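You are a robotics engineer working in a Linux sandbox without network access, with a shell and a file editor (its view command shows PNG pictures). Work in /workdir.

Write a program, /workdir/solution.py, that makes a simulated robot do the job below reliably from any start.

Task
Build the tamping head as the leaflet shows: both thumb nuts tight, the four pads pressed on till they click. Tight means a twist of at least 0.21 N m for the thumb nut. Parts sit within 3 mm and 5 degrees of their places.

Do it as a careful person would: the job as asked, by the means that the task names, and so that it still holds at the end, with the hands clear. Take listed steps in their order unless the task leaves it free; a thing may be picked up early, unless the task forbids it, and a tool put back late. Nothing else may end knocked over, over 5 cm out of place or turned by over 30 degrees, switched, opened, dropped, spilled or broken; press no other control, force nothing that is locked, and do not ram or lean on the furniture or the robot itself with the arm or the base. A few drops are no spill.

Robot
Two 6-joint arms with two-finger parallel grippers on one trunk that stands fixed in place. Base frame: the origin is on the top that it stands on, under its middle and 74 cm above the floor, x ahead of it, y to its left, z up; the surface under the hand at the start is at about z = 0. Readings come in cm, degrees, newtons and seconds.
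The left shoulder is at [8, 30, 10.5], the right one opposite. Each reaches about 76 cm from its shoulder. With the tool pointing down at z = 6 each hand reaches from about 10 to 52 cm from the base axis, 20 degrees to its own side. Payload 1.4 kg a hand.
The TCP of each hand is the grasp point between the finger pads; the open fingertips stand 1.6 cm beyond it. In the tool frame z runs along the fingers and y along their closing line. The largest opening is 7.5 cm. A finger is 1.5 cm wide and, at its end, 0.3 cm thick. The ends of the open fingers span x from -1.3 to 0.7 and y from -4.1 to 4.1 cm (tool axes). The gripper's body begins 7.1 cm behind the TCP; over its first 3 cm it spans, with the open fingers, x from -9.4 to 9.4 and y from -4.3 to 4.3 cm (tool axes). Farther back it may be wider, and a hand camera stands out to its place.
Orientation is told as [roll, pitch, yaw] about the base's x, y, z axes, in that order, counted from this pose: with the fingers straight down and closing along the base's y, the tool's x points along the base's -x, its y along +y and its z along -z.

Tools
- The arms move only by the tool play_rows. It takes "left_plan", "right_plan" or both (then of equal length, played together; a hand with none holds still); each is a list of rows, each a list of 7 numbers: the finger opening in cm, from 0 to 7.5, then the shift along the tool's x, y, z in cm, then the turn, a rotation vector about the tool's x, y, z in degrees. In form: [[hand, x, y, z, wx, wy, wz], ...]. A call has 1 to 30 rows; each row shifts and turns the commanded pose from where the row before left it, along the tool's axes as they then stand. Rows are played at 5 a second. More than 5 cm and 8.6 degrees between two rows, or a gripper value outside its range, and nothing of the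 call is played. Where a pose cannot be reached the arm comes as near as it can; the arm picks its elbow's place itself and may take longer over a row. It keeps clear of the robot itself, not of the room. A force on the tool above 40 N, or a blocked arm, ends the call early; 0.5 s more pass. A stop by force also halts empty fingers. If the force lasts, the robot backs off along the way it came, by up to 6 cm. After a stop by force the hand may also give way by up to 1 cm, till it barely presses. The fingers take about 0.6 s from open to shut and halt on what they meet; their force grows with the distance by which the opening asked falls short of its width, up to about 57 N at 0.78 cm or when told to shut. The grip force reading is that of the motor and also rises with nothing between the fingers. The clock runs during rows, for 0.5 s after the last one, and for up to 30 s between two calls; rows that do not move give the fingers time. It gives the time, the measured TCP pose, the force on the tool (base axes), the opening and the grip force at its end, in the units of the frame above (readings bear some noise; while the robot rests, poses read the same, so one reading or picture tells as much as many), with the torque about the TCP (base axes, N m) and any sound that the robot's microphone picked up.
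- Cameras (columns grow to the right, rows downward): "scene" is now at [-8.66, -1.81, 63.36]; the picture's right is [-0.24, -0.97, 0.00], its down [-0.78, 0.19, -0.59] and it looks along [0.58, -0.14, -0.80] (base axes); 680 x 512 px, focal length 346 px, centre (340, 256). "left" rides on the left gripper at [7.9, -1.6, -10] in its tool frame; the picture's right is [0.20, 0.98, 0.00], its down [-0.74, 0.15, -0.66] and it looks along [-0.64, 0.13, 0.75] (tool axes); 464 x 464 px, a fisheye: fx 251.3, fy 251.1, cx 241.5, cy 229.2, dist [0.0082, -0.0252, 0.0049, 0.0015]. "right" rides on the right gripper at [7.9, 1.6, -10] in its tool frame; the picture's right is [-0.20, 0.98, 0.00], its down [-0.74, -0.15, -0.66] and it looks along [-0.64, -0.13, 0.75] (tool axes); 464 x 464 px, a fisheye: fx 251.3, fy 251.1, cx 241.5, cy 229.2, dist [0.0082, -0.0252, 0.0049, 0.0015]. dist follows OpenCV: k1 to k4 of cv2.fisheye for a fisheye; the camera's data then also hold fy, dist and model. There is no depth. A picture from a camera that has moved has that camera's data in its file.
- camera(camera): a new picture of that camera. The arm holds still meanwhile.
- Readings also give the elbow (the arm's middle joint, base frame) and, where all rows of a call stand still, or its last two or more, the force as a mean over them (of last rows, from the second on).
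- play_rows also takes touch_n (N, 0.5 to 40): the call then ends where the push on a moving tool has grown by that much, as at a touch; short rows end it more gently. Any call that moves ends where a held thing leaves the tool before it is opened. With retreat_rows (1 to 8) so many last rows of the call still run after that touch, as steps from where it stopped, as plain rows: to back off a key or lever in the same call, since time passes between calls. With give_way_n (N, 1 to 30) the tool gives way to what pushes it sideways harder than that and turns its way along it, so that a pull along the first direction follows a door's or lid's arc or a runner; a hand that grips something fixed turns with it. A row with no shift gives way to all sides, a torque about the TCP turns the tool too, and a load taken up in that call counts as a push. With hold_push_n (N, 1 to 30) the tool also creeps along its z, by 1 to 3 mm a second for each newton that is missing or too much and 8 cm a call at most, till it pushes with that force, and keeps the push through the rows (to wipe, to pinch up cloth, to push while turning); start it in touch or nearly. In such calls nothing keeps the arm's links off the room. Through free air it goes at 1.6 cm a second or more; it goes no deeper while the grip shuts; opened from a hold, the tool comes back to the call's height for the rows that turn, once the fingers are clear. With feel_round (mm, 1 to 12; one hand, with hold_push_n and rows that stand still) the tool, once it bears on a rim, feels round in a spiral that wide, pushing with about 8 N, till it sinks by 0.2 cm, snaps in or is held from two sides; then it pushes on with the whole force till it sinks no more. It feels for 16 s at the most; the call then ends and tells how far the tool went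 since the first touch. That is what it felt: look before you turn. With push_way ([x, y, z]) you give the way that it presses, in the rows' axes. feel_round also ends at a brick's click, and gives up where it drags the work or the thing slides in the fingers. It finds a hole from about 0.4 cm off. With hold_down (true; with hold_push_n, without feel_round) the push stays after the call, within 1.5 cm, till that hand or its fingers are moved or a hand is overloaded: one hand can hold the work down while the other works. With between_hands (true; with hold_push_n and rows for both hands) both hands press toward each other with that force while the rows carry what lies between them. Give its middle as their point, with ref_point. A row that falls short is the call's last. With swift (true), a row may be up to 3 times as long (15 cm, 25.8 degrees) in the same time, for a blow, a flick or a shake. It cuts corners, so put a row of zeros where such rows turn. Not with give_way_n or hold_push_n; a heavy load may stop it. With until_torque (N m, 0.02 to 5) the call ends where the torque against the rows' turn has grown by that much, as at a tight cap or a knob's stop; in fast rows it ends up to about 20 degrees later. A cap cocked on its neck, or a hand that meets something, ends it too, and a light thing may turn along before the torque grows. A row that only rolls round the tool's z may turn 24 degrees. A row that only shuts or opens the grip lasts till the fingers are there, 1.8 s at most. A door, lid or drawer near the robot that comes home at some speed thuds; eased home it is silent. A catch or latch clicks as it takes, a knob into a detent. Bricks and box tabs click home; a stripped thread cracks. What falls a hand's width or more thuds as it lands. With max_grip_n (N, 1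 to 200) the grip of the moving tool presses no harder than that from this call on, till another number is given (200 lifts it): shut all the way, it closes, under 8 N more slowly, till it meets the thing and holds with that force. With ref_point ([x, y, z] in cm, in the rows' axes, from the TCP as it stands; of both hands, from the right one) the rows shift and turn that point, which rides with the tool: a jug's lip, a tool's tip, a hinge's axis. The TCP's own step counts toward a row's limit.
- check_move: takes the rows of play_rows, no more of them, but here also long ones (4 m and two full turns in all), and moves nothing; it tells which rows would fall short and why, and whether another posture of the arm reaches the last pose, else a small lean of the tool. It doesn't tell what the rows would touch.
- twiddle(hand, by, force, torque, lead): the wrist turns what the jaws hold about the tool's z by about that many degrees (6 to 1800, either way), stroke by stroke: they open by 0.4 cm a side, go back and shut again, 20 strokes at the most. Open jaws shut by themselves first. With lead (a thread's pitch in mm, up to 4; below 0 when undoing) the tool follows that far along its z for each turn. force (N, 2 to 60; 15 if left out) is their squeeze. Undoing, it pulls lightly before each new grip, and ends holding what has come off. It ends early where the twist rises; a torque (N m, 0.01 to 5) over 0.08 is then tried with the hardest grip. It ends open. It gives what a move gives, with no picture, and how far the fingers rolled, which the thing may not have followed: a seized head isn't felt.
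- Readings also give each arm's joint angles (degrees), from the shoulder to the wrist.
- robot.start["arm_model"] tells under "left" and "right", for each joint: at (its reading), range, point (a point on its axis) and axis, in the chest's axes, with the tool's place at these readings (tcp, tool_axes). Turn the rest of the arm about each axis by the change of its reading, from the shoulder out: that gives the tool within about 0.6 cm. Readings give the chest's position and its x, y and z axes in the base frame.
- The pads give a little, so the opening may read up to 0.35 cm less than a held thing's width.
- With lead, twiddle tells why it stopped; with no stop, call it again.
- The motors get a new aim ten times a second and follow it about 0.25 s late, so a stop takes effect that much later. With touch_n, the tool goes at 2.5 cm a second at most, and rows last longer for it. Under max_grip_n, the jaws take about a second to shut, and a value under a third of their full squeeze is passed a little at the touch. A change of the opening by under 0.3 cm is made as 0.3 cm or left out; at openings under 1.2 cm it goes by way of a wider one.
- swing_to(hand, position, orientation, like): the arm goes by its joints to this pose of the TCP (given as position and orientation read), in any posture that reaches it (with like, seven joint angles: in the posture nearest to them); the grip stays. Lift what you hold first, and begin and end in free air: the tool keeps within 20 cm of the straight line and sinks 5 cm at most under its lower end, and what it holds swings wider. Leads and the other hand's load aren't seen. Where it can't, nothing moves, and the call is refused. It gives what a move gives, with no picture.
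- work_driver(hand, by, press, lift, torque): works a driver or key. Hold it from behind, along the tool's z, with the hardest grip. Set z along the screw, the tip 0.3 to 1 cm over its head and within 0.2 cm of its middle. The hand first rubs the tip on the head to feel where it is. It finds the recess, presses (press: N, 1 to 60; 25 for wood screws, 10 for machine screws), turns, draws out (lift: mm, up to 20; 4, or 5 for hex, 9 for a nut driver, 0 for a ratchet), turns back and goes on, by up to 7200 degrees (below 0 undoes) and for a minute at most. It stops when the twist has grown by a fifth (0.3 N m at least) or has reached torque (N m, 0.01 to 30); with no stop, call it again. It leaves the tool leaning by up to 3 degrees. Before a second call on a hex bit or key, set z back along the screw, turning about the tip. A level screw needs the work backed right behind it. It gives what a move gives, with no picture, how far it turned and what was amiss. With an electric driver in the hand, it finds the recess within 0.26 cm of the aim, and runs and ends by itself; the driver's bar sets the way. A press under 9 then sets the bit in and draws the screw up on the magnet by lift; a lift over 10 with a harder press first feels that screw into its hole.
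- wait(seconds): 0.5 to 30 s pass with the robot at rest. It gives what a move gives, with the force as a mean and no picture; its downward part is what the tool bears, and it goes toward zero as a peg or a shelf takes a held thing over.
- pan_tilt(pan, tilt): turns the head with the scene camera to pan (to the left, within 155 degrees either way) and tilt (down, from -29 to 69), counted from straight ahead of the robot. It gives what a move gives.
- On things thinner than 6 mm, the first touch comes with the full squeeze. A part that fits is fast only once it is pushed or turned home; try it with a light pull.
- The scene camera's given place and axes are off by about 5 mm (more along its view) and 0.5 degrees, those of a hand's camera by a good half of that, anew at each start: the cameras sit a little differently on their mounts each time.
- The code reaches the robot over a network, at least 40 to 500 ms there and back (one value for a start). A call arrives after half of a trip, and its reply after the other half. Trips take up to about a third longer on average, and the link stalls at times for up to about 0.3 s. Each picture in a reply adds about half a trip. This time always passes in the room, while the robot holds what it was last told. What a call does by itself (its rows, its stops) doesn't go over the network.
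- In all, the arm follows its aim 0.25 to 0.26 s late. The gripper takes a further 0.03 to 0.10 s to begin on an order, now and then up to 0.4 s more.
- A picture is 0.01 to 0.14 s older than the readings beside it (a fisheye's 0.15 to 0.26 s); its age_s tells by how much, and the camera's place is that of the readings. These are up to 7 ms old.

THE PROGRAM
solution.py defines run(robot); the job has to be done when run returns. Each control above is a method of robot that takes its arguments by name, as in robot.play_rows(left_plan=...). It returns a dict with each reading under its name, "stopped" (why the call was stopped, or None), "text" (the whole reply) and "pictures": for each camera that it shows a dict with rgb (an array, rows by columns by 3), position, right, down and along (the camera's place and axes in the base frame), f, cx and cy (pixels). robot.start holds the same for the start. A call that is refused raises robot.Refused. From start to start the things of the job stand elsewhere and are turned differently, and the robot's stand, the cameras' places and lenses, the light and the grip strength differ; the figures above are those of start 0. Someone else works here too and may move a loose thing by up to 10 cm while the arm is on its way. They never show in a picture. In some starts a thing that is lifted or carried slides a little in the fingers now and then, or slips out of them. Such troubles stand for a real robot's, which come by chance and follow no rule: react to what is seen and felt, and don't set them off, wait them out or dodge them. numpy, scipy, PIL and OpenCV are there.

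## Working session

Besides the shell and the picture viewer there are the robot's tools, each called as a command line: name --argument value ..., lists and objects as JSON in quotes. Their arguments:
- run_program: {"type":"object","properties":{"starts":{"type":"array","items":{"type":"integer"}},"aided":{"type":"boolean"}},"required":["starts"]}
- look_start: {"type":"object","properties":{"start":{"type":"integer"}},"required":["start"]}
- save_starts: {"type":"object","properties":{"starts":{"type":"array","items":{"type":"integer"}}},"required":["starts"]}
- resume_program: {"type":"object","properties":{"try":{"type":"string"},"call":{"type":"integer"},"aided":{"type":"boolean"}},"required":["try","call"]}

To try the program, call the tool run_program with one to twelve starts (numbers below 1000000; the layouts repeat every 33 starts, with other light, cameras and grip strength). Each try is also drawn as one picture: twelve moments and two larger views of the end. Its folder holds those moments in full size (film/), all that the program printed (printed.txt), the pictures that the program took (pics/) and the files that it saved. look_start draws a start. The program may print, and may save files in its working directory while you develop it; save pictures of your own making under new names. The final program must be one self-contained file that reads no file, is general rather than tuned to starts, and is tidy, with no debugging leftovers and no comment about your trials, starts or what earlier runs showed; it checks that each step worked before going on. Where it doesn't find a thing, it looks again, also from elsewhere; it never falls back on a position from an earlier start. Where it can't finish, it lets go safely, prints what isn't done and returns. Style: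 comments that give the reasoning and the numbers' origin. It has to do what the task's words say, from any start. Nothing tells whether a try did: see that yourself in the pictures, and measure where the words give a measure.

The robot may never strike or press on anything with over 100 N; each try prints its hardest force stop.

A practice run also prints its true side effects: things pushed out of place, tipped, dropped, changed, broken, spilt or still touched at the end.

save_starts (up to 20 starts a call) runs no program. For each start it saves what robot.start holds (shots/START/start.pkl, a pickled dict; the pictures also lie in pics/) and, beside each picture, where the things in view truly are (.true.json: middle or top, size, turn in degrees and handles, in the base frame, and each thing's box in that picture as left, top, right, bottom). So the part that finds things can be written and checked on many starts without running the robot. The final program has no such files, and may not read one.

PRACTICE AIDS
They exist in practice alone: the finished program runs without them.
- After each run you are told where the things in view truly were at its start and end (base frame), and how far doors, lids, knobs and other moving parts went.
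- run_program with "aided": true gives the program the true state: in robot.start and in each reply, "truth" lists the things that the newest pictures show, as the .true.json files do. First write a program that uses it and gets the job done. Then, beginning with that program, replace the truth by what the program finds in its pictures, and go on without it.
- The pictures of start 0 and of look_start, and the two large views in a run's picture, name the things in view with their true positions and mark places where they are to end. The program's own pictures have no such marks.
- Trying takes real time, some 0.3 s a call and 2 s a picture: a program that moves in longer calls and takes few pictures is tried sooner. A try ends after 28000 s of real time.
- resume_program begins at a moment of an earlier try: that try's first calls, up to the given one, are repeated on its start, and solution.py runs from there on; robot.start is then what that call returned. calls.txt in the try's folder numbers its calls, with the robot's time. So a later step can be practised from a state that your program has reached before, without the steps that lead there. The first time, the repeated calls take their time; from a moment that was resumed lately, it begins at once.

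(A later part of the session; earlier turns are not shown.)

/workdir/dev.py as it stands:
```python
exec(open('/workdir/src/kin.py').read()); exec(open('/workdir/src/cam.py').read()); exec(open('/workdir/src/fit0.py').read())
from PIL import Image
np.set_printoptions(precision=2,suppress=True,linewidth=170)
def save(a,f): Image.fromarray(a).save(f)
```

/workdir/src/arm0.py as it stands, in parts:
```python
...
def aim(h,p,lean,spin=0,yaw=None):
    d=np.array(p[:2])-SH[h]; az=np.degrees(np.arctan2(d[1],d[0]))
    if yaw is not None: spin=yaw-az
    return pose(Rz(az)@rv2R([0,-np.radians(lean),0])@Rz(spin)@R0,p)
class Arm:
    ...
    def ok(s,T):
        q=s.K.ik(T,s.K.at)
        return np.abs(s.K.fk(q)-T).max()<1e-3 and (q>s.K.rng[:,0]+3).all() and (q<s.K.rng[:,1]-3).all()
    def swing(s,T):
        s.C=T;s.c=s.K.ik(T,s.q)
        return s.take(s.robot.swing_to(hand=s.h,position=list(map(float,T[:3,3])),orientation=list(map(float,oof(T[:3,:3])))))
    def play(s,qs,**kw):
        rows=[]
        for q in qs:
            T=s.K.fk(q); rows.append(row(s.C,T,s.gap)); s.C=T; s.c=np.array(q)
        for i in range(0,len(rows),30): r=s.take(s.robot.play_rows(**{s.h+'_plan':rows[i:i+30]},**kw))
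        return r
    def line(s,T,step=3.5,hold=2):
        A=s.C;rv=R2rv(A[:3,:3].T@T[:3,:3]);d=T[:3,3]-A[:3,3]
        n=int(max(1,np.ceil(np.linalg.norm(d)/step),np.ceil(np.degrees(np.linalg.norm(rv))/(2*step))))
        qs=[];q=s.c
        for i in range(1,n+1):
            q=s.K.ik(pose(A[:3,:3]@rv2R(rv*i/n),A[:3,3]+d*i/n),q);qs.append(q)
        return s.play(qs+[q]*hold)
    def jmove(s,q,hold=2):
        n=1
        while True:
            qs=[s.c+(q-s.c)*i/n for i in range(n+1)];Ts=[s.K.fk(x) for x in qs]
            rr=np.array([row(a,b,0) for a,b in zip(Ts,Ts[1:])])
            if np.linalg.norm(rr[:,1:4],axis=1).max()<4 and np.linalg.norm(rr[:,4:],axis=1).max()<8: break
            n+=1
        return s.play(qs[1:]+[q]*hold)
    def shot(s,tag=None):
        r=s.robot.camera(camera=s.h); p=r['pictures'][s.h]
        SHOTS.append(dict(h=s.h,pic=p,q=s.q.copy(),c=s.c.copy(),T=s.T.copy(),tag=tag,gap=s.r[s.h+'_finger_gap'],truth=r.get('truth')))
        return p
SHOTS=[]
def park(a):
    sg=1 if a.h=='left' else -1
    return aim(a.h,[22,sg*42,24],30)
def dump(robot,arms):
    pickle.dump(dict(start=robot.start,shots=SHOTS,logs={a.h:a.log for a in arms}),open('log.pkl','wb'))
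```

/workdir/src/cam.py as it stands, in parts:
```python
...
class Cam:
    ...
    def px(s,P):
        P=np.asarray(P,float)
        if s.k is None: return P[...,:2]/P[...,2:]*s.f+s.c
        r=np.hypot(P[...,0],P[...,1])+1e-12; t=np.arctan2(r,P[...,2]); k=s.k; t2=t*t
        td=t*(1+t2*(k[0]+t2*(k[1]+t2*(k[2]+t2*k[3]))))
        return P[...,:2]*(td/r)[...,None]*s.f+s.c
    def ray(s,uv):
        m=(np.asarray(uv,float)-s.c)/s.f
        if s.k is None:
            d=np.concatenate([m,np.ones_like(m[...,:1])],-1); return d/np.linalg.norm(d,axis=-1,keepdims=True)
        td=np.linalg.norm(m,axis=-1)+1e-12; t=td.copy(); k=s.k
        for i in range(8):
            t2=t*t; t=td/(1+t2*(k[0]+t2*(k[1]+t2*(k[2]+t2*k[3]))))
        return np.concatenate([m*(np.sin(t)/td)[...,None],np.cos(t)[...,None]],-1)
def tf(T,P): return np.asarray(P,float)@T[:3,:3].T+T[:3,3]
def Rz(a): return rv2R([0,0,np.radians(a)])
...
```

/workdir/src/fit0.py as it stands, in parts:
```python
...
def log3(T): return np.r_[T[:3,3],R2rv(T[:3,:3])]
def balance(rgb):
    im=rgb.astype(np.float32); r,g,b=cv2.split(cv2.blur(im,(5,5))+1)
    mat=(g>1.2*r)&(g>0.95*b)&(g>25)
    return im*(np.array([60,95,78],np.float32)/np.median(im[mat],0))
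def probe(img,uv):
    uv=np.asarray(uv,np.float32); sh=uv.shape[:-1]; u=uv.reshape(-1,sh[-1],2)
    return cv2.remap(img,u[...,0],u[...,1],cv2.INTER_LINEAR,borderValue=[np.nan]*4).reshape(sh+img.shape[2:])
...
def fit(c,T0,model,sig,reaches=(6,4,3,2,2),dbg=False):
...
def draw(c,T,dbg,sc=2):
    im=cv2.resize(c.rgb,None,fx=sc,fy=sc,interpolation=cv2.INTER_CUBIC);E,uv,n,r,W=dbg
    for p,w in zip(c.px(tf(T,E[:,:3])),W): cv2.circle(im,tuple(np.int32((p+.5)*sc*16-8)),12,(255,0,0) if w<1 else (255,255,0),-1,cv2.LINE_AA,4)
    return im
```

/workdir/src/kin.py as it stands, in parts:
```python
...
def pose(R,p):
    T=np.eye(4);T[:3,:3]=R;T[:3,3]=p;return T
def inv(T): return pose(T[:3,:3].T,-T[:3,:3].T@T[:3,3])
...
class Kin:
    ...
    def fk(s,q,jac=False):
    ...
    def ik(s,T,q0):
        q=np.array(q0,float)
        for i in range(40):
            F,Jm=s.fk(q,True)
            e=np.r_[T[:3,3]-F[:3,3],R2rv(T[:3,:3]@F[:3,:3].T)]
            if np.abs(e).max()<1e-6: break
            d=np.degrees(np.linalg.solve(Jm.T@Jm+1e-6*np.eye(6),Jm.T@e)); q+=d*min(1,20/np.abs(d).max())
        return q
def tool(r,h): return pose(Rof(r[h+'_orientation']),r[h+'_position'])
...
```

```bash
cd /workdir; python3 - <<'EOF'
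s=open('t2.py').read()
head=s[:s.index('for s,D in OUT')]
open('cal_lib.py','w').write(head)
EOF
cat > t2.py <<'EOF'
from cal_lib import *
BAD=[]
for s,D in OUT.items():
  SH=pickle.load(open(f'runs/006_start{s}/log.pkl','rb'))['shots']
  for x,sh in zip(D['o'],SH): x['cam']=Cam(sh['pic']);x['cam'].img=balance(x['cam'].rgb)
  for h in ('left','right'):
    K=Kin(D['start'],h);o=[x for x in D['o'] if x['h']==h]
    X=inv(o[0]['Tt'])@o[0]['Tc'];Gr=np.array([grav(K,x['q']) for x in o]);Sg=np.array([np.clip((x['c']-x['q'])/.3,-1,1) for x in o])
    def pred(p):
        M=D['M']@pose(Rz(p[26]),[p[24],p[25],p[27]])
        return [inv(K.fk(x['q']+p[:6]+p[6:12]*g+p[12:18]*sg)@X@se3(p[18:24]))@M for x,g,sg in zip(o,Gr,Sg)]
    err=lambda p:[log3(inv(x['T'])@T) for x,T in zip(o,pred(p))]
    sig=np.r_[[3]*6,.01,.3,.3,.6,.6,.01,[.2]*6,[.27]*3,[.005]*3,.04,.04,.3,.05]
    for it in range(3):
        Ws=[np.linalg.cholesky(np.linalg.inv(np.linalg.inv(x['H']+np.eye(6))+np.diag([.02,.02,.02,.001,.001,.001])**2)).T for x in o]
        def f(p):
            z=np.array([W@e for W,e in zip(Ws,err(p))])/1.5;n=(z**2).sum(1,keepdims=True)+1e-9
            return np.r_[(z*np.sqrt(np.log1p(n/12)*12/n)).ravel(),p/sig]
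        r=least_squares(f,np.zeros(28) if it==0 else p,x_scale=sig,max_nfev=25);p=r.x
        if it<2:
            for x,T in zip(o,pred(p)):
                old=x['T'];x['T'],x['H'],x['dbg']=fit(x['cam'],T,manifold_model,[.3,.3,.3,.02,.02,.02],(4,3,2,2))
                if it==0 and np.linalg.norm(log3(inv(old)@x['T'])[:3])>.6: BAD.append((x['cam'],old,x['dbg']))
    e=np.array(err(p));print(s,h,'chi %.2f'%np.std(r.fun[:-28]*1.5),'pos',e[:,:3].std(0),'rot',np.degrees(e[:,3:].std(0)))
    print('   off',p[:6],'comp',p[6:12],'back',p[12:18],'\n   tot',p[:6]+p[6:12]*Gr.mean(0),'mount',p[18:21],np.degrees(p[21:24]),'M',p[24:])
print(len(BAD));save(np.hstack([draw(*b,1) for b in BAD[::max(1,len(BAD)//4)][:4]]),'v/a.png')
EOF
time python3 t2.py
```

```text
5 left chi 1.38 pos [0.05 0.05 0.07] rot [0.4  0.26 0.15]
   off [ 1.05 -2.03 -0.12 -2.53  0.22 -0.56] comp [ 0.    0.15  0.26 -0.34  0.12  0.  ] back [-0.15 -0.05 -0.03 -0.06 -0.1  -0.08] 
   tot [ 1.05 -0.68  1.33 -2.77  0.22 -0.56] mount [-0.25  0.07  0.37] [0.09 0.17 0.23] M [ 0.06  0.05 -0.16  0.04]
5 right chi 1.32 pos [0.04 0.05 0.09] rot [0.49 0.33 0.18]
   off [ 0.05  4.35 -1.28  1.32  0.78 -2.99] comp [ 0.   -0.24 -0.15 -0.42 -0.21 -0.  ] back [-0.17 -0.09 -0.03 -0.03 -0.08 -0.05] 
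   tot [ 0.05  2.79 -2.13  1.05  0.78 -2.99] mount [ 0.11 -0.13 -0.41] [-0.35  0.04 -0.05] M [ 0.04 -0.04  0.23 -0.01]
10 left chi 1.65 pos [0.08 0.07 0.1 ] rot [0.52 0.27 0.13]
   off [-0.32 -2.08  1.12 -1.52 -1.63  1.54] comp [-0.    0.14  0.02  0.14  0.36  0.  ] back [-0.16 -0.04 -0.02  0.   -0.07 -0.05] 
   tot [-0.32 -1.06  1.23 -1.43 -1.63  1.54] mount [-0.18  0.14 -0.11] [0.17 0.54 0.5 ] M [0.09 0.06 0.08 0.02]
10 right chi 1.36 pos [0.05 0.05 0.1 ] rot [0.4  0.3  0.15]
   off [-1.64  2.82 -1.04  1.79 -0.88  3.26] comp [ 0.   -0.11  0.05 -0.6   0.2  -0.  ] back [-0.14 -0.06 -0.   -0.01 -0.06 -0.04] 
   tot [-1.64  2.02 -0.75  1.44 -0.88  3.26] mount [0.06 0.17 0.12] [-0.62 -0.17 -0.12] M [-0.01 -0.04 -1.27  0.01]
20 left chi 1.54 pos [0.07 0.04 0.07] rot [0.51 0.17 0.11]
   off [ 0.83 -3.11  0.4  -1.53  0.78  2.64] comp [-0.    0.17  0.16  0.27  0.37  0.  ] back [-0.18 -0.04 -0.03 -0.03 -0.1  -0.09] 
   tot [ 0.83 -1.79  1.3  -1.34  0.78  2.64] mount [-0.    0.08 -0.01] [0.17 0.21 0.15] M [0.08 0.07 0.2  0.02]
20 right chi 1.34 pos [0.06 0.06 0.1 ] rot [0.52 0.26 0.18]
   off [-0.26  2.05 -1.82  1.06  0.81  0.87] comp [ 0.   -0.05  0.15 -0.25 -0.18 -0.  ] back [-0.19 -0.07 -0.03 -0.03 -0.09 -0.05] 
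   tot [-0.26  1.68 -0.95  0.89  0.81  0.87] mount [-0.14 -0.35 -0.14] [-0.34 -0.04  0.01] M [ 0.03 -0.03 -0.29 -0.03]
30 left chi 1.46 pos [0.05 0.04 0.05] rot [0.38 0.27 0.2 ]
   off [-1.11  0.27 -2.81  1.61 -0.72  0.11] comp [-0.    0.06  0.41  0.09 -0.5   0.  ] back [-0.2  -0.04 -0.02 -0.01 -0.08 -0.08] 
   tot [-1.11  0.77 -0.51  1.67 -0.73  0.11] mount [-0.05  0.15  0.55] [0.43 0.31 0.28] M [-0.03 -0.02  0.31  0.02]
30 right chi 1.41 pos [0.06 0.05 0.09] rot [0.45 0.47 0.29]
   off [ 0.08  1.6  -0.34 -0.36 -0.65  0.43] comp [ 0.   -0.03 -0.06 -0.25  0.48  0.  ] back [-0.18 -0.06 -0.04 -0.03 -0.12 -0.07] 
   tot [ 0.08  1.38 -0.67 -0.51 -0.65  0.43] mount [-0.37  0.03 -0.69] [-0.39  0.04  0.14] M [-0.04  0.05 -0.01 -0.02]
46
real	0m32.422s
user	0m31.736s
sys	0m0.868s
```

```bash
cd /workdir
cat src/kin.py src/cam.py src/arm0.py - > solution.py <<'EOF'
def run(robot):
    A=[Arm(robot,h) for h in ('left','right')]
    rng=np.random.default_rng(1)
    for a in A:
        a.swing(aim(a.h,[38,SH[a.h][1],17],20)); a.line(park(a))
    a=A[1];RES=[]
    def rep(tag,q):
        e=a.K.fk(a.q)[:3,3]-a.K.fk(q)[:3,3]; RES.append((tag,a.q-q,e)); 
    d0=np.array([.45,1.0,.9,.7,.7,.55])
    for n in range(6):
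        while True:
            T=aim(a.h,[rng.uniform(25,42),rng.uniform(-25,0),16],20,0)
            if a.ok(T): break
        q=a.K.ik(T,a.K.at); a.jmove(q,3)
        s=rng.choice([-1,1],6)
        for name,ramp in (('fast',[1,1,0,0,0,0,0]),('slow',[1,1,.8,.6,.4,.2,.1,0,0,0,0])):
            corr=s*d0
            for it in range(4):
                back=2*d0+1.0
                a.play([q+corr-s*back*.5]+[q+corr-s*back*k for k in ramp]); rep(name+str(it),q); corr=corr-(a.q-q)*(1 if it==0 else .6)
        for name,rep_ in (('dith1',1),('dith2',2)):
            corr=0*d0
            for it in range(3):
                amps=np.linspace(2.2,.7,12) if rep_==1 else np.linspace(1.8,.6,12)
                a.play([q+corr+d0*m*(-1)**i for i,m in enumerate(amps) for k in range(rep_)]+[q+corr]*2); rep(name+str(it),q); corr=corr-(a.q-q)*(1 if it==0 else .6)
    import collections
    D=collections.defaultdict(list)
    for t,dq,e in RES: D[t].append(np.r_[dq,e])
    # side views of the other gripper
    b=A[0]
    for yaw in (0,-90,60):
        b.jmove(b.K.ik(aim(b.h,[28,12,15],0,yaw=yaw),b.K.at))
        a.jmove(a.K.ik(aim(a.h,[28,-10,25],40,yaw=90),a.K.at),3); a.shot('grip'); SHOTS[-1]['other']=b.T.copy()
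    b.jmove(b.K.ik(park(b),b.K.at))
    for g in (7.5,5,3,1.2,0):
        a.gap=g; a.line(aim(a.h,[22,-22,10],0),hold=6); a.shot('gap')
    a.gap=7.5;a.line(aim(a.h,[22,-22,18],20))
    tr=robot.start['truth']
    for name,xy,z in (('pad',[47.4,-20.1],1.3),('nut',[38.9,-32.8],1),('rod',[46,-6],4),('barrel',[47.6,-.9],3)):
        d=np.array(xy)-SH['right'];d/=np.linalg.norm(d)
        a.line(aim(a.h,[*(xy-d*0),19],35))
        lean,zz,back={'pad':(25,4,1),'nut':(45,5.5,-1),'rod':(25,10,-1),'barrel':(25,8,-1)}[name]
        a.line(aim(a.h,[*(xy-d*back),zz+(2 if name=='pad' else 0)],lean),step=2,hold=3); a.shot(name)
        a.line(aim(a.h,[*(xy-d*0),19],35))
    dump(robot,A)
    for t in D: print(t,np.sqrt((np.array(D[t])**2).mean(0)))
EOF
```

```text
(no output)
```

run_program --starts '[0]' --aided true

```text
start 0: the program crashed; ended at 34 s after 14 calls; force stops 0; side effects: none; picture: runs/007_start0/film.png
truly, at the start (base frame, cm): air manifold middle [32.7, -12.9, 5.0], turned -88.0 degrees; cylinder barrel middle [27.3, 13.0, 2.5], turned 71.0 degrees; piston rod middle [46.0, -6.0, 3.8], turned -93.0 degrees; cylinder barrel middle [24.7, 20.1, 2.5], turned -67.0 degrees; piston rod middle [59.8, 10.8, 3.8], turned -145.0 degrees; cylinder barrel middle [47.6, -0.9, 2.5], turned -129.0 degrees; piston rod middle [19.9, 14.7, 3.8], turned -167.0 degrees; cylinder barrel middle [54.3, 17.6, 2.5], turned -174.0 degrees; piston rod middle [47.6, 6.5, 3.8], turned -158.0 degrees; guide plate middle [19.9, -17.8, 0.6], turned -110.0 degrees; tamping pad middle [47.4, -44.7, 1.3], turned 23.0 degrees; tamping pad middle [34.1, -49.2, 1.3], turned -152.0 degrees; tamping pad middle [47.4, -20.1, 1.3], turned -72.0 degrees; tamping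 pad middle [24.1, -38.0, 1.3], turned 120.0 degrees; thumb nut middle [38.9, -32.8, 0.9], turned 21.0 degrees; thumb nut middle [43.2, -12.7, 0.9], turned 131.0 degrees
truly, at the end (base frame, cm): air manifold middle [32.7, -12.9, 5.0], turned -88.0 degrees; cylinder barrel middle [27.3, 13.0, 2.5], turned 71.0 degrees; piston rod middle [46.0, -6.0, 3.8], turned -93.0 degrees; cylinder barrel middle [24.7, 20.1, 2.5], turned -67.0 degrees; piston rod middle [59.8, 10.8, 3.8], turned -145.0 degrees; cylinder barrel middle [47.6, -0.9, 2.5], turned -129.0 degrees; piston rod middle [19.9, 14.7, 3.8], turned -167.0 degrees; cylinder barrel middle [54.3, 17.6, 2.5], turned -174.0 degrees; piston rod middle [47.6, 6.5, 3.8], turned -158.0 degrees; guide plate middle [19.9, -17.8, 0.6], turned -110.0 degrees; tamping pad middle [47.4, -20.1, 1.3], turned -72.0 degrees; thumb nut middle [38.9, -32.8, 0.9], turned 21.0 degrees; thumb nut middle [43.2, -12.7, 0.9], turned 131.0 degrees; piston holder middle [41.0, 17.0, 0.8], turned -90.0 degrees; leaflet middle [63.1, -15.8, 13.3], turned -89.0 degrees
Traceback (most recent call last):
  File "solution.py", line 145, in run
    a.play([q+corr+d0*m*(-1)**i for i,m in enumerate(amps) for k in range(rep_)]+[q+corr]*2); rep(name+str(it),q); corr=corr-(a.q-q)*(1 if it==0 else .6)
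    ~~~~~~^^^^^^^^^^^^^^^^^^^^^^^^^^^^^^^^^^^^^^^^^^^^^^^^^^^^^^^^^^^^^^^^^^^^^^^^^^^^^^^^^^
  File "solution.py", line 94, in play
    for i in range(0,len(rows),30): r=s.take(s.robot.play_rows(**{s.h+'_plan':rows[i:i+30]},**kw))
                                             ~~~~~~~~~~~~~~~~~^^^^^^^^^^^^^^^^^^^^^^^^^^^^^^^^^^^
Refused: row 2 steps farther than a row can; nothing moved
```

```bash
cd /workdir; sed -i 's/q+corr+d0\*m\*(-1)\*\*i/q+corr+d0*np.array([1,1,-1,1,1,1])*m*(-1)**i/' solution.py
```

```text
(no output)
```

run_program --starts '[0]' --aided true

```text
start 0: the program ran to its end; ended at 388 s after 131 calls; force stops 0; side effects: none; picture: runs/008_start0/film.png
truly, at the start (base frame, cm): air manifold middle [32.7, -12.9, 5.0], turned -88.0 degrees; cylinder barrel middle [27.3, 13.0, 2.5], turned 71.0 degrees; piston rod middle [46.0, -6.0, 3.8], turned -93.0 degrees; cylinder barrel middle [24.7, 20.1, 2.5], turned -67.0 degrees; piston rod middle [59.8, 10.8, 3.8], turned -145.0 degrees; cylinder barrel middle [47.6, -0.9, 2.5], turned -129.0 degrees; piston rod middle [19.9, 14.7, 3.8], turned -167.0 degrees; cylinder barrel middle [54.3, 17.6, 2.5], turned -174.0 degrees; piston rod middle [47.6, 6.5, 3.8], turned -158.0 degrees; guide plate middle [19.9, -17.8, 0.6], turned -110.0 degrees; tamping pad middle [47.4, -44.7, 1.3], turned 23.0 degrees; tamping pad middle [34.1, -49.2, 1.3], turned -152.0 degrees; tamping pad middle [47.4, -20.1, 1.3], turned -72.0 degrees; tamping pad middle [24.1, -38.0, 1.3], turned 120.0 degrees; thumb nut middle [38.9, -32.8, 0.9], turned 21.0 degrees; thumb nut middle [43.2, -12.7, 0.9], turned 131.0 degrees
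truly, at the end (base frame, cm): air manifold middle [32.7, -12.9, 5.0], turned -88.0 degrees; cylinder barrel middle [27.3, 13.0, 2.5], turned 71.0 degrees; piston rod middle [46.0, -6.0, 3.8], turned -93.0 degrees; cylinder barrel middle [24.7, 20.1, 2.5], turned -67.0 degrees; piston rod middle [59.8, 10.8, 3.8], turned -145.0 degrees; cylinder barrel middle [47.6, -0.9, 2.5], turned -129.0 degrees; piston rod middle [19.9, 14.7, 3.8], turned -167.0 degrees; cylinder barrel middle [54.3, 17.6, 2.5], turned -174.0 degrees; piston rod middle [47.6, 6.5, 3.8], turned -158.0 degrees; guide plate middle [19.9, -17.8, 0.6], turned -110.0 degrees; tamping pad middle [34.1, -49.2, 1.3], turned -152.0 degrees; tamping pad middle [47.4, -20.1, 1.3], turned -72.0 degrees; thumb nut middle [43.2, -12.7, 0.9], turned 131.0 degrees; leaflet middle [63.1, -15.8, 13.3], turned -89.0 degrees; piston holder middle [41.0, 17.0, 0.8], turned -90.0 degrees
fast0 [0.25 0.39 0.44 0.27 0.19 0.24 0.09 0.15 0.18]
fast1 [0.18 0.25 0.38 0.25 0.24 0.25 0.11 0.07 0.15]
fast2 [0.26 0.42 0.58 0.4  0.16 0.31 0.14 0.18 0.14]
fast3 [0.17 0.27 0.35 0.18 0.22 0.22 0.11 0.08 0.1 ]
slow0 [0.15 0.36 0.22 0.18 0.15 0.08 0.09 0.09 0.21]
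slow1 [0.12 0.13 0.21 0.19 0.17 0.2  0.06 0.08 0.06]
slow2 [0.14 0.22 0.34 0.28 0.21 0.16 0.06 0.09 0.07]
slow3 [0.1  0.15 0.33 0.2  0.17 0.14 0.03 0.09 0.1 ]
dith10 [0.23 0.17 0.3  0.2  0.19 0.13 0.06 0.11 0.13]
dith11 [0.14 0.08 0.25 0.17 0.1  0.1  0.07 0.06 0.13]
dith12 [0.15 0.1  0.25 0.15 0.13 0.16 0.05 0.11 0.11]
dith20 [0.22 0.15 0.47 0.2  0.08 0.11 0.13 0.1  0.2 ]
dith21 [0.09 0.25 0.42 0.15 0.11 0.1  0.08 0.09 0.13]
dith22 [0.09 0.12 0.14 0.12 0.07 0.12 0.06 0.03 0.1 ]
```

```bash
cd /workdir; cat > t.py <<'EOF'
from dev import *
D=pickle.load(open('runs/008_start0/log.pkl','rb'))
S=D['shots'];print([s['tag'] for s in S])
up=lambda a,k=2:cv2.resize(a,None,fx=k,fy=k,interpolation=cv2.INTER_CUBIC)
g=lambda a:(255*(a/255.)**.6).astype(np.uint8)
save(np.vstack([np.hstack([up(g(s['pic']['rgb'])[::-1,::-1],1.4) for s in S[:3]]),np.hstack([up(g(s['pic']['rgb']),1.4) for s in (S[4],S[6],S[7])])]),'v/a.png')
save(np.vstack([np.hstack([up(s['pic']['rgb'][::-1,::-1][180:],2) for s in S[i:i+2]]) for i in (8,10)]),'v/b.png')
EOF
python3 t.py
```

```text
['grip', 'grip', 'grip', 'gap', 'gap', 'gap', 'gap', 'gap', 'pad', 'nut', 'rod', 'barrel']
```

View /workdir/v/a.png

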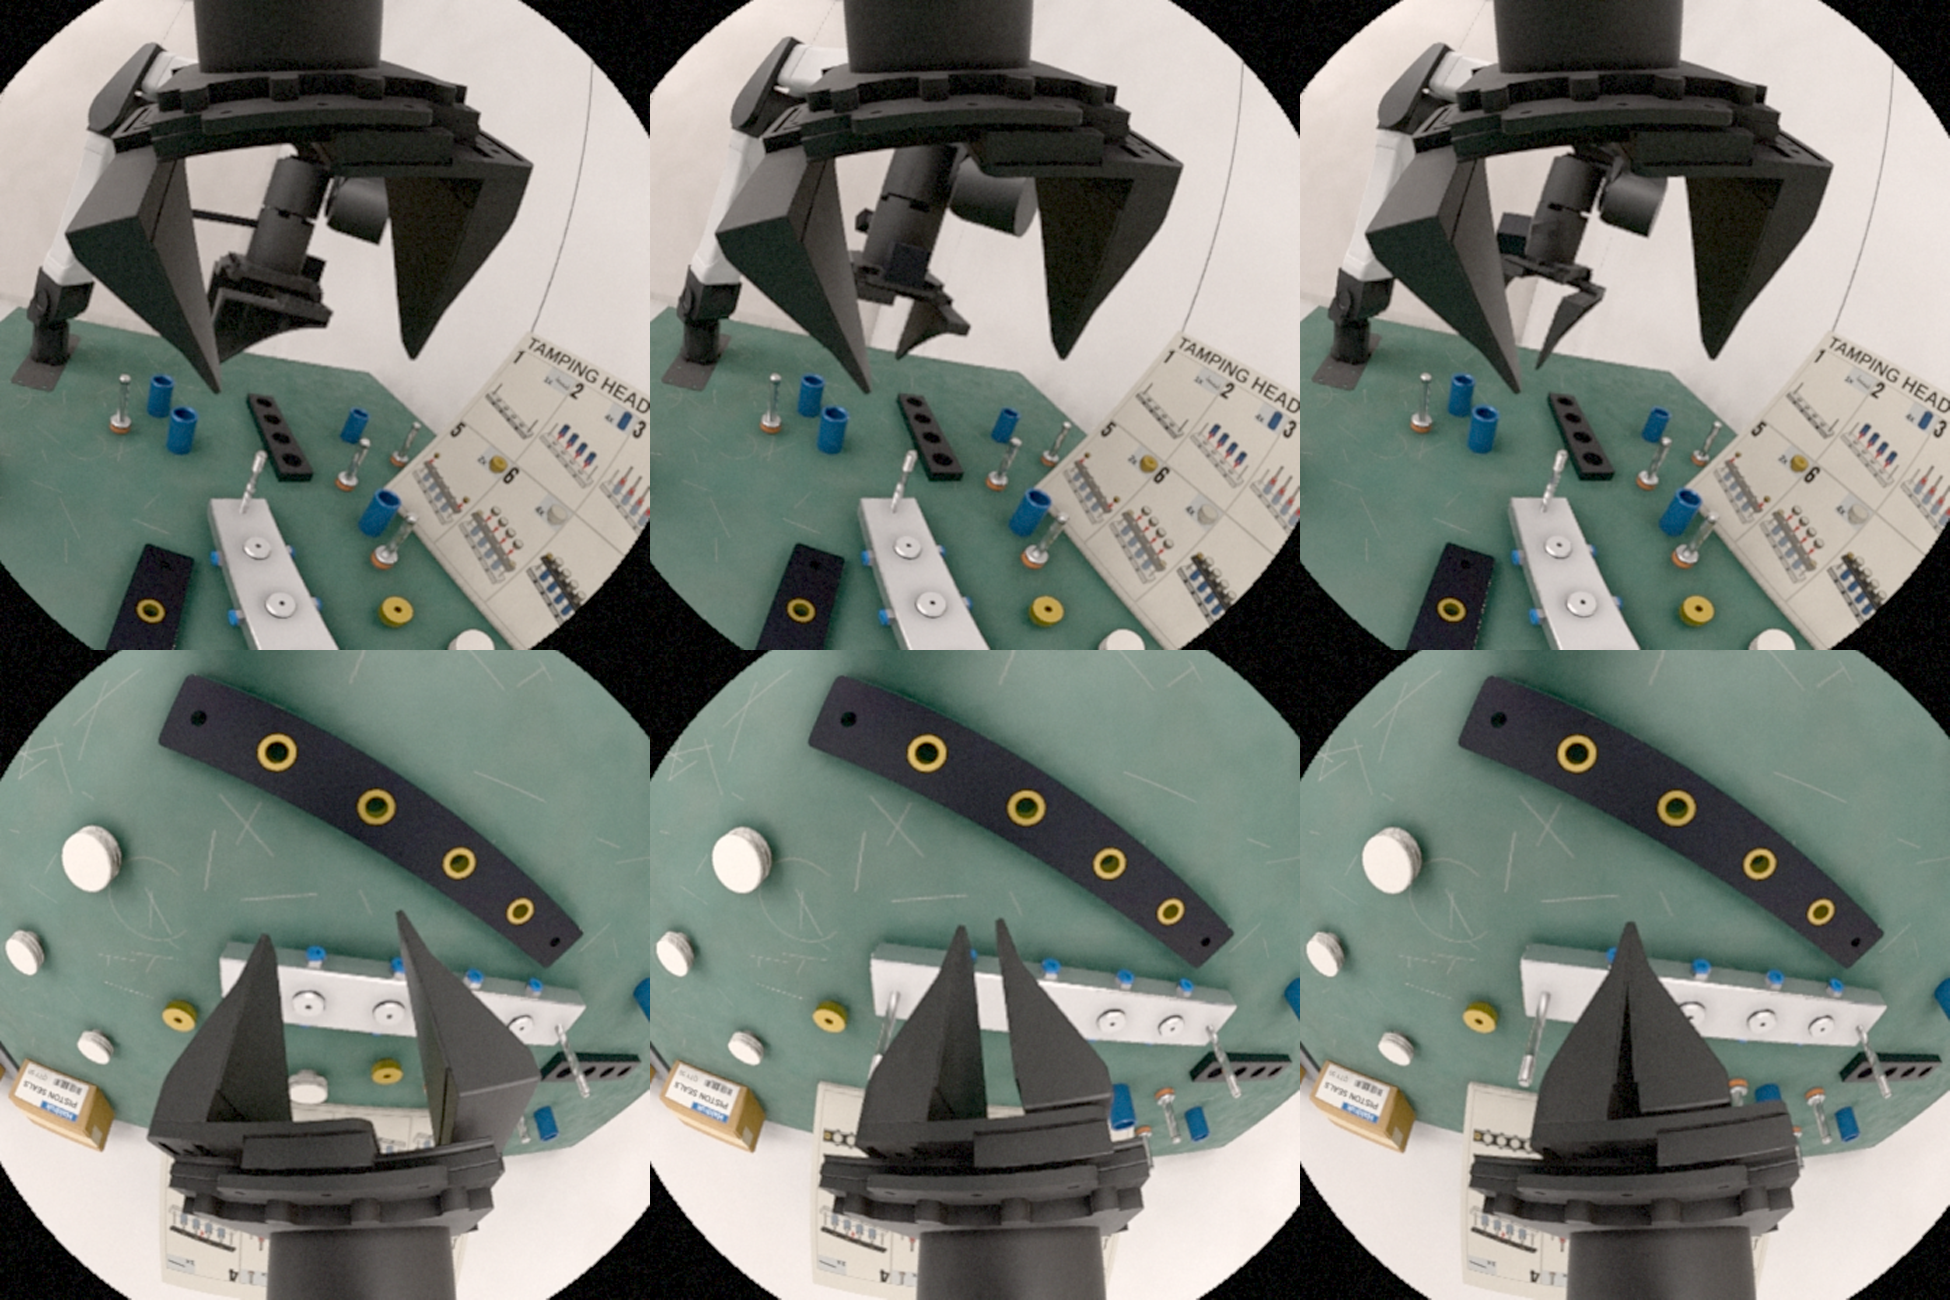

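View /workdir/v/b.png

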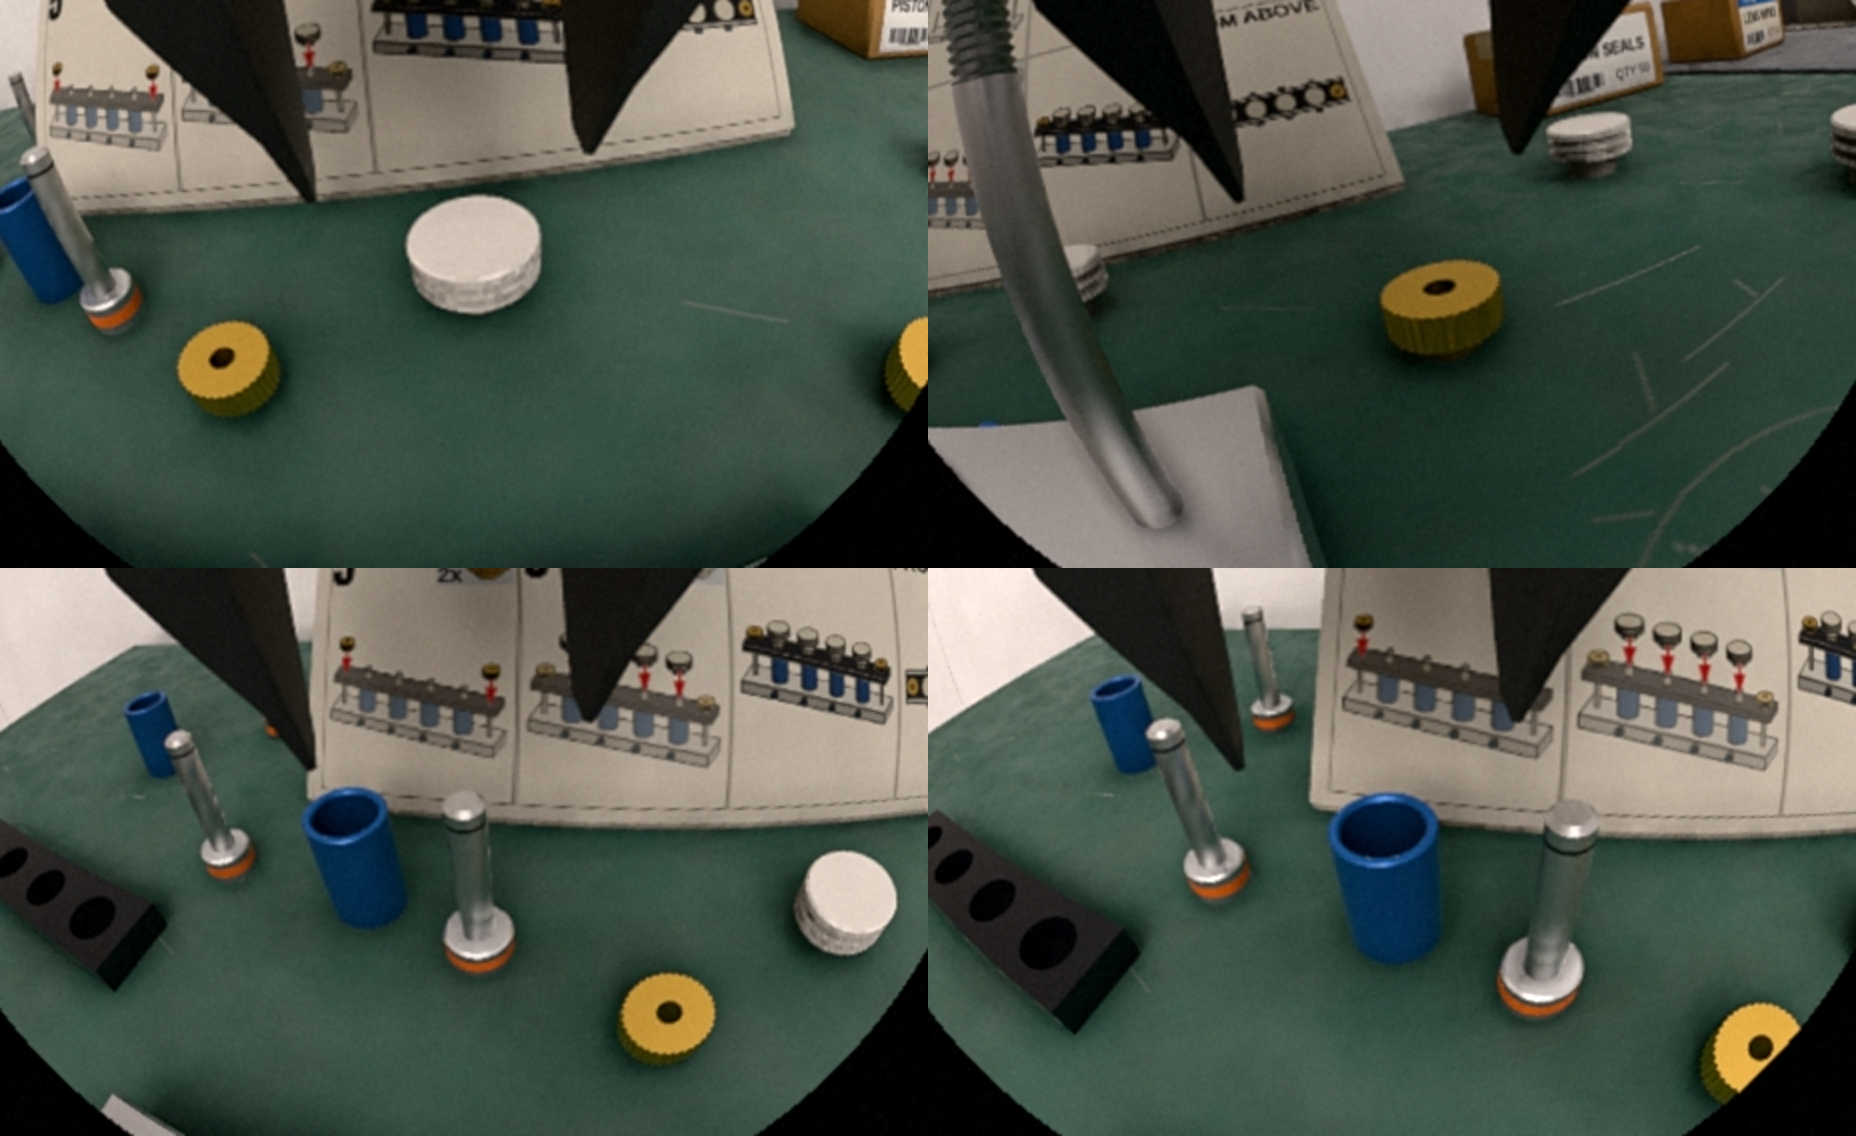

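```bash
cd /workdir
cat > t.py <<'EOF'
from dev import *
# mean silhouette of the fingers on the plane x=0 of the tool, over all starts
acc={}
for h,sg in (('right',1),('left',-1)):
    ims=[]
    for s in range(33):
        S=pickle.load(open(f'shots/{s}/start.pkl','rb'));c=Cam(S['pictures'][h]);X=inv(tool(S,h))@c.T
        if s<2: print(h,X[:3,3],X[:3,:3].T.round(4).tolist(),c.f,c.c,c.k)
        Y,Z=np.meshgrid(np.arange(-8,8,.0125),np.arange(-5,3,.0125));P=np.stack([0*Y,sg*Y,Z],-1)
        im=probe(balance(c.rgb),c.px(tf(inv(X),P)));ims.append(np.nan_to_num(np.clip((im[...,1]-45)/30,0,1)))
    acc[h]=np.mean(ims,0)
m=(acc['right']+acc['left'])/2
im=np.dstack([(m*255).astype(np.uint8)]*3)
for c in cv2.findContours((m<.48).astype(np.uint8),cv2.RETR_LIST,cv2.CHAIN_APPROX_NONE)[0]:
    if len(c)>300:
        cv2.drawContours(im,[c],0,(255,0,0));print((cv2.approxPolyDP(c,3,True)[:,0]*.0125-[8,5]).tolist())
save(im,'v/a.png')
EOF
python3 t.py | sed 's/0000000[0-9]*//g; s/9999999[0-9]*/9/g'
```

```text
right [  7.86   1.56 -10.12] [[-0.202, 0.9794, -0.0011], [-0.7402, -0.1533, -0.6547], [-0.6413, -0.1314, 0.7559]] [251.3 251.1] [241.  228.7] [ 0.01 -0.03  0.    0.  ]
right [  7.77   1.59 -10.18] [[-0.2027, 0.9792, -0.0001], [-0.7385, -0.153, -0.6567], [-0.643, -0.133, 0.7542]] [251.3 251.1] [241.  228.7] [ 0.01 -0.03  0.    0.  ]
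left [ 7.83 -1.62 -9.93] [[0.2036, 0.9791, -0.0009], [-0.7392, 0.1531, -0.6558], [-0.6419, 0.1342, 0.7549]] [251.3 251.1] [241.  228.7] [ 0.01 -0.03  0.    0.  ]
left [ 7.85 -1.58 -9.9 ] [[0.2016, 0.9795, 0.0005], [-0.7387, 0.1523, -0.6566], [-0.6432, 0.132, 0.7542]] [251.3 251.1] [241.  228.7] [ 0.01 -0.03  0.    0.  ]
[[6.55, -5.0], [3.1375, -5.0], [3.3375, -1.91249], [3.6625, 0.95], [3.85, 1.8875], [4.075, 2.1875], [4.275, 2.0125], [4.6, 0.1375], [4.9625, -1.0875], [5.6375, -2.6125], [6.025, -3.7249], [6.425, -4.55]]
[[-6.6625, -5.0], [-6.675, -4.8125], [-6.5875, -4.725], [-6.5875, -4.5625], [-6.2, -3.425], [-5.6875, -2.28749], [-5.0375, -0.61249], [-4.51249, 2.1125], [-4.3, 2.175], [-3.875, 1.8], [-3.375, 0.625], [-2.8125, -1.4625], [-2.03749, -5.0]]
```

View /workdir/v/a.png

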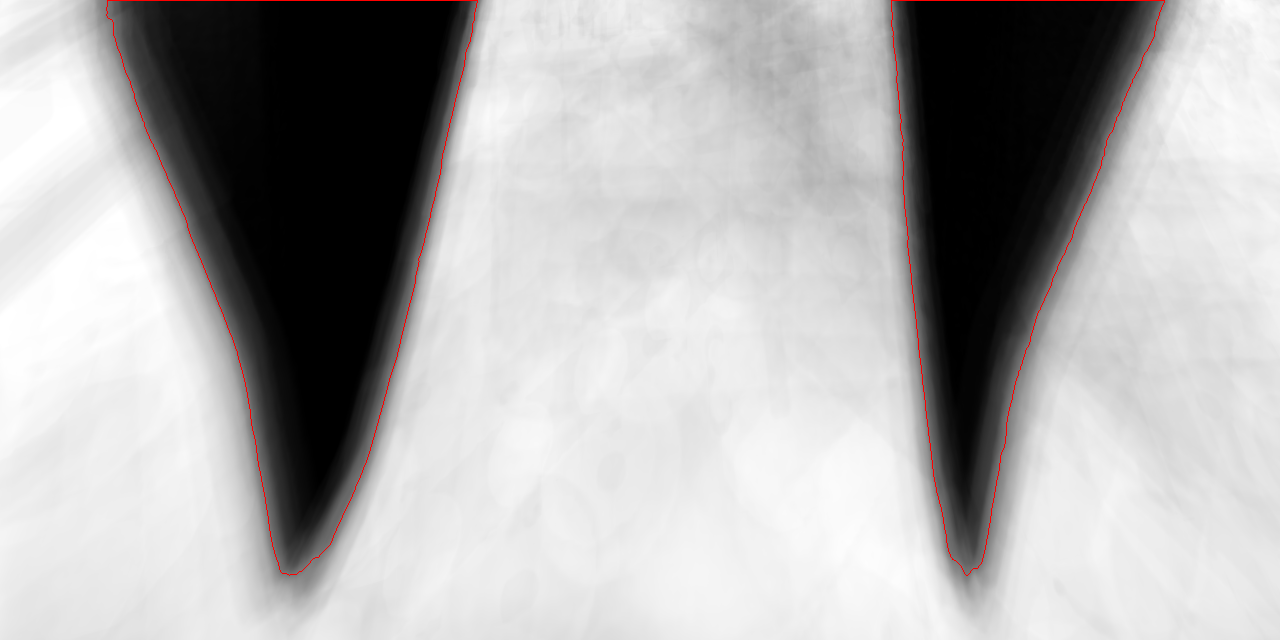

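```bash
cd /workdir; cat > t.py <<'EOF'
from dev import *
from scipy.optimize import least_squares
D=pickle.load(open('runs/006_start5/log.pkl','rb'))
for h in ('left','right'):
    Xs=np.array([log3(inv(s['T'])@Cam(s['pic']).T) for s in D['shots'] if s['h']==h]);print(h,Xs.mean(0),Xs.std(0).round(4))
V=[];FS=set()
for s in range(33):
    S=pickle.load(open(f'shots/{s}/start.pkl','rb'))
    for h,sg in (('right',1),('left',-1)):
        c=Cam(S['pictures'][h]);c.img=balance(c.rgb);X=inv(tool(S,h))@c.T;X[:3,3]=[7.85,1.6*sg,-10.02];V.append([c,sg,inv(X),inv(X)]);FS.add((*c.f,*c.c))
print(len(FS),np.array(list(FS)).min(0),np.array(list(FS)).max(0))
pl=[[[3.3,-2.5],[3.66,.95],[3.85,1.89],[4.07,2.19],[4.27,2.0],[4.6,.14],[4.96,-1.09],[5.6,-2.5]],[[-5.7,-2.3],[-5.04,-.61],[-4.51,2.11],[-4.3,2.17],[-3.87,1.8],[-3.37,.62],[-2.81,-1.46],[-2.6,-2.4]]]
cam=np.array([7.85,1.6,-10.02]);k=(7.85-.4)/7.85
pl=np.array(pl)*k+cam[1:]*(1-k)
def model(pl,sg):
    E=[]
    for f in pl:
        for a,b in zip(f,f[1:]):
            t=(b-a)/np.linalg.norm(b-a);n=max(2,int(np.linalg.norm(b-a)/.12));u=(np.arange(n)+.5)/n
            P=a+u[:,None]*(b-a);E.append(np.c_[np.full(n,.4),P[:,0]*sg,P[:,1],np.tile([0,t[0]*sg,t[1],0,-t[1]*sg,t[0]],(n,1))])
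    E=np.vstack(E);return E,np.tile([0,-1/20,0],(len(E),1))
for it in range(4):
    pts=[];sh=[]
    for v in V:
        c,sg,T0,T=v;m=model(pl,sg)
        T,H,(E,uv,n,r,W)=fit(c,T0,lambda T:m,[.3,.3,.3,1e-5,1e-5,1e-5],(14,10,6,4,3,2,2));v[3]=T
        Ti=inv(T);d=c.ray(uv[W>.7])@Ti[:3,:3].T;P=Ti[:3,3]+d*((.4-Ti[0,3])/d[:,0])[:,None];pts.append(P[:,1:]*[sg,1]);sh.append(np.r_[(Ti[:3,3]-inv(T0)[:3,3])*[1,sg,1],(W>1).mean(),np.median(abs(r))])
    sh=np.array(sh);print(sh.mean(0),sh.std(0),sh[:,3].min())
    pts=np.vstack(pts)
    def dist(x):
        q=x.reshape(2,-1,2);a=q[:,:-1].reshape(-1,2);b=q[:,1:].reshape(-1,2);u=np.clip(((pts[::3,None]-a)*(b-a)).sum(-1)/((b-a)**2).sum(-1),0,1)
        return np.r_[np.linalg.norm(pts[::3,None]-a-u[...,None]*(b-a),axis=-1).min(1),(x-pl.ravel())*.3]
    pl=least_squares(dist,pl.ravel(),loss='soft_l1',f_scale=.02,max_nfev=15).x.reshape(2,-1,2)
    # keep the mean mount shift at zero
    m=np.median(sh[:,:3],0);P=np.concatenate([np.full((2,8,1),.4),pl],-1)-m;pl=(cam+(P-cam)*((.4-cam[0])/(P[...,:1]-cam[0])))[...,1:]
print(pl.round(2).tolist())
# colours
import json,collections
C=collections.defaultdict(list)
for s in range(33):
    S=pickle.load(open(f'shots/{s}/start.pkl','rb'));c=Cam(S['pictures']['scene']);im=balance(c.rgb)
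    for t in json.load(open(f'shots/{s}/pics/000_scene.true.json'))['things']:
        if 'box' in t and t['name'] in('tamping pad','cylinder barrel','thumb nut','piston rod'):
            l,tp,r,b=t['box'];p=im[tp:b+1,l:r+1].reshape(-1,3)
            w={'tamping pad':[1,1,1],'cylinder barrel':[0,-1,1],'thumb nut':[1,0,-1],'piston rod':[1,-1,0]}[t['name']]
            if len(p)>20: C[t['name']].append(p[np.argsort(p@w)[int(len(p)*(.97 if 'rod' in t['name'] else .85))]])
for n in C: print(n,np.percentile(C[n],[10,25,50,75,90],axis=0).round().tolist())
EOF
python3 t.py
```

```text
left [ 7.87 -1.59 -9.91 -0.6  -0.49  1.3 ] [0.03 0.01 0.01 0.   0.   0.  ]
right [  7.83   1.58 -10.14  -0.51  -0.63   1.69] [0.04 0.03 0.02 0.   0.   0.  ]
1 [251.3 251.1 241.  228.7] [251.3 251.1 241.  228.7]
[-0.03  0.05  0.06  0.76  0.25] [0.24 0.15 0.34 0.09 0.07] 0.5419847328244275
[-0.03  0.01  0.04  0.81  0.2 ] [0.24 0.16 0.35 0.09 0.07] 0.5769230769230769
[-0.03  0.01  0.04  0.82  0.18] [0.25 0.16 0.35 0.09 0.07] 0.5714285714285714
[-0.04  0.01  0.04  0.83  0.18] [0.25 0.16 0.35 0.09 0.07] 0.5523809523809524
[[[3.17, -2.91], [3.48, 0.16], [3.71, 1.35], [3.95, 1.7], [4.08, 1.52], [4.45, -0.56], [4.55, -1.07], [5.32, -2.92]], [[-5.37, -2.71], [-4.66, -1.0], [-4.16, 1.77], [-3.87, 1.57], [-3.69, 1.27], [-3.18, 0.17], [-2.63, -1.91], [-2.42, -2.81]]]
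cylinder barrel [[0.0, 19.0, 49.0], [0.0, 28.0, 56.0], [2.0, 40.0, 71.0], [13.0, 48.0, 81.0], [31.0, 78.0, 107.0]]
piston rod [[52.0, 33.0, 16.0], [64.0, 51.0, 32.0], [81.0, 62.0, 42.0], [100.0, 76.0, 56.0], [123.0, 101.0, 76.0]]
tamping pad [[180.0, 207.0, 182.0], [187.0, 213.0, 194.0], [197.0, 224.0, 204.0], [216.0, 237.0, 214.0], [233.0, 250.0, 233.0]]
thumb nut [[114.0, 99.0, 21.0], [134.0, 123.0, 34.0], [147.0, 131.0, 45.0], [160.0, 146.0, 59.0], [169.0, 157.0, 62.0]]
```

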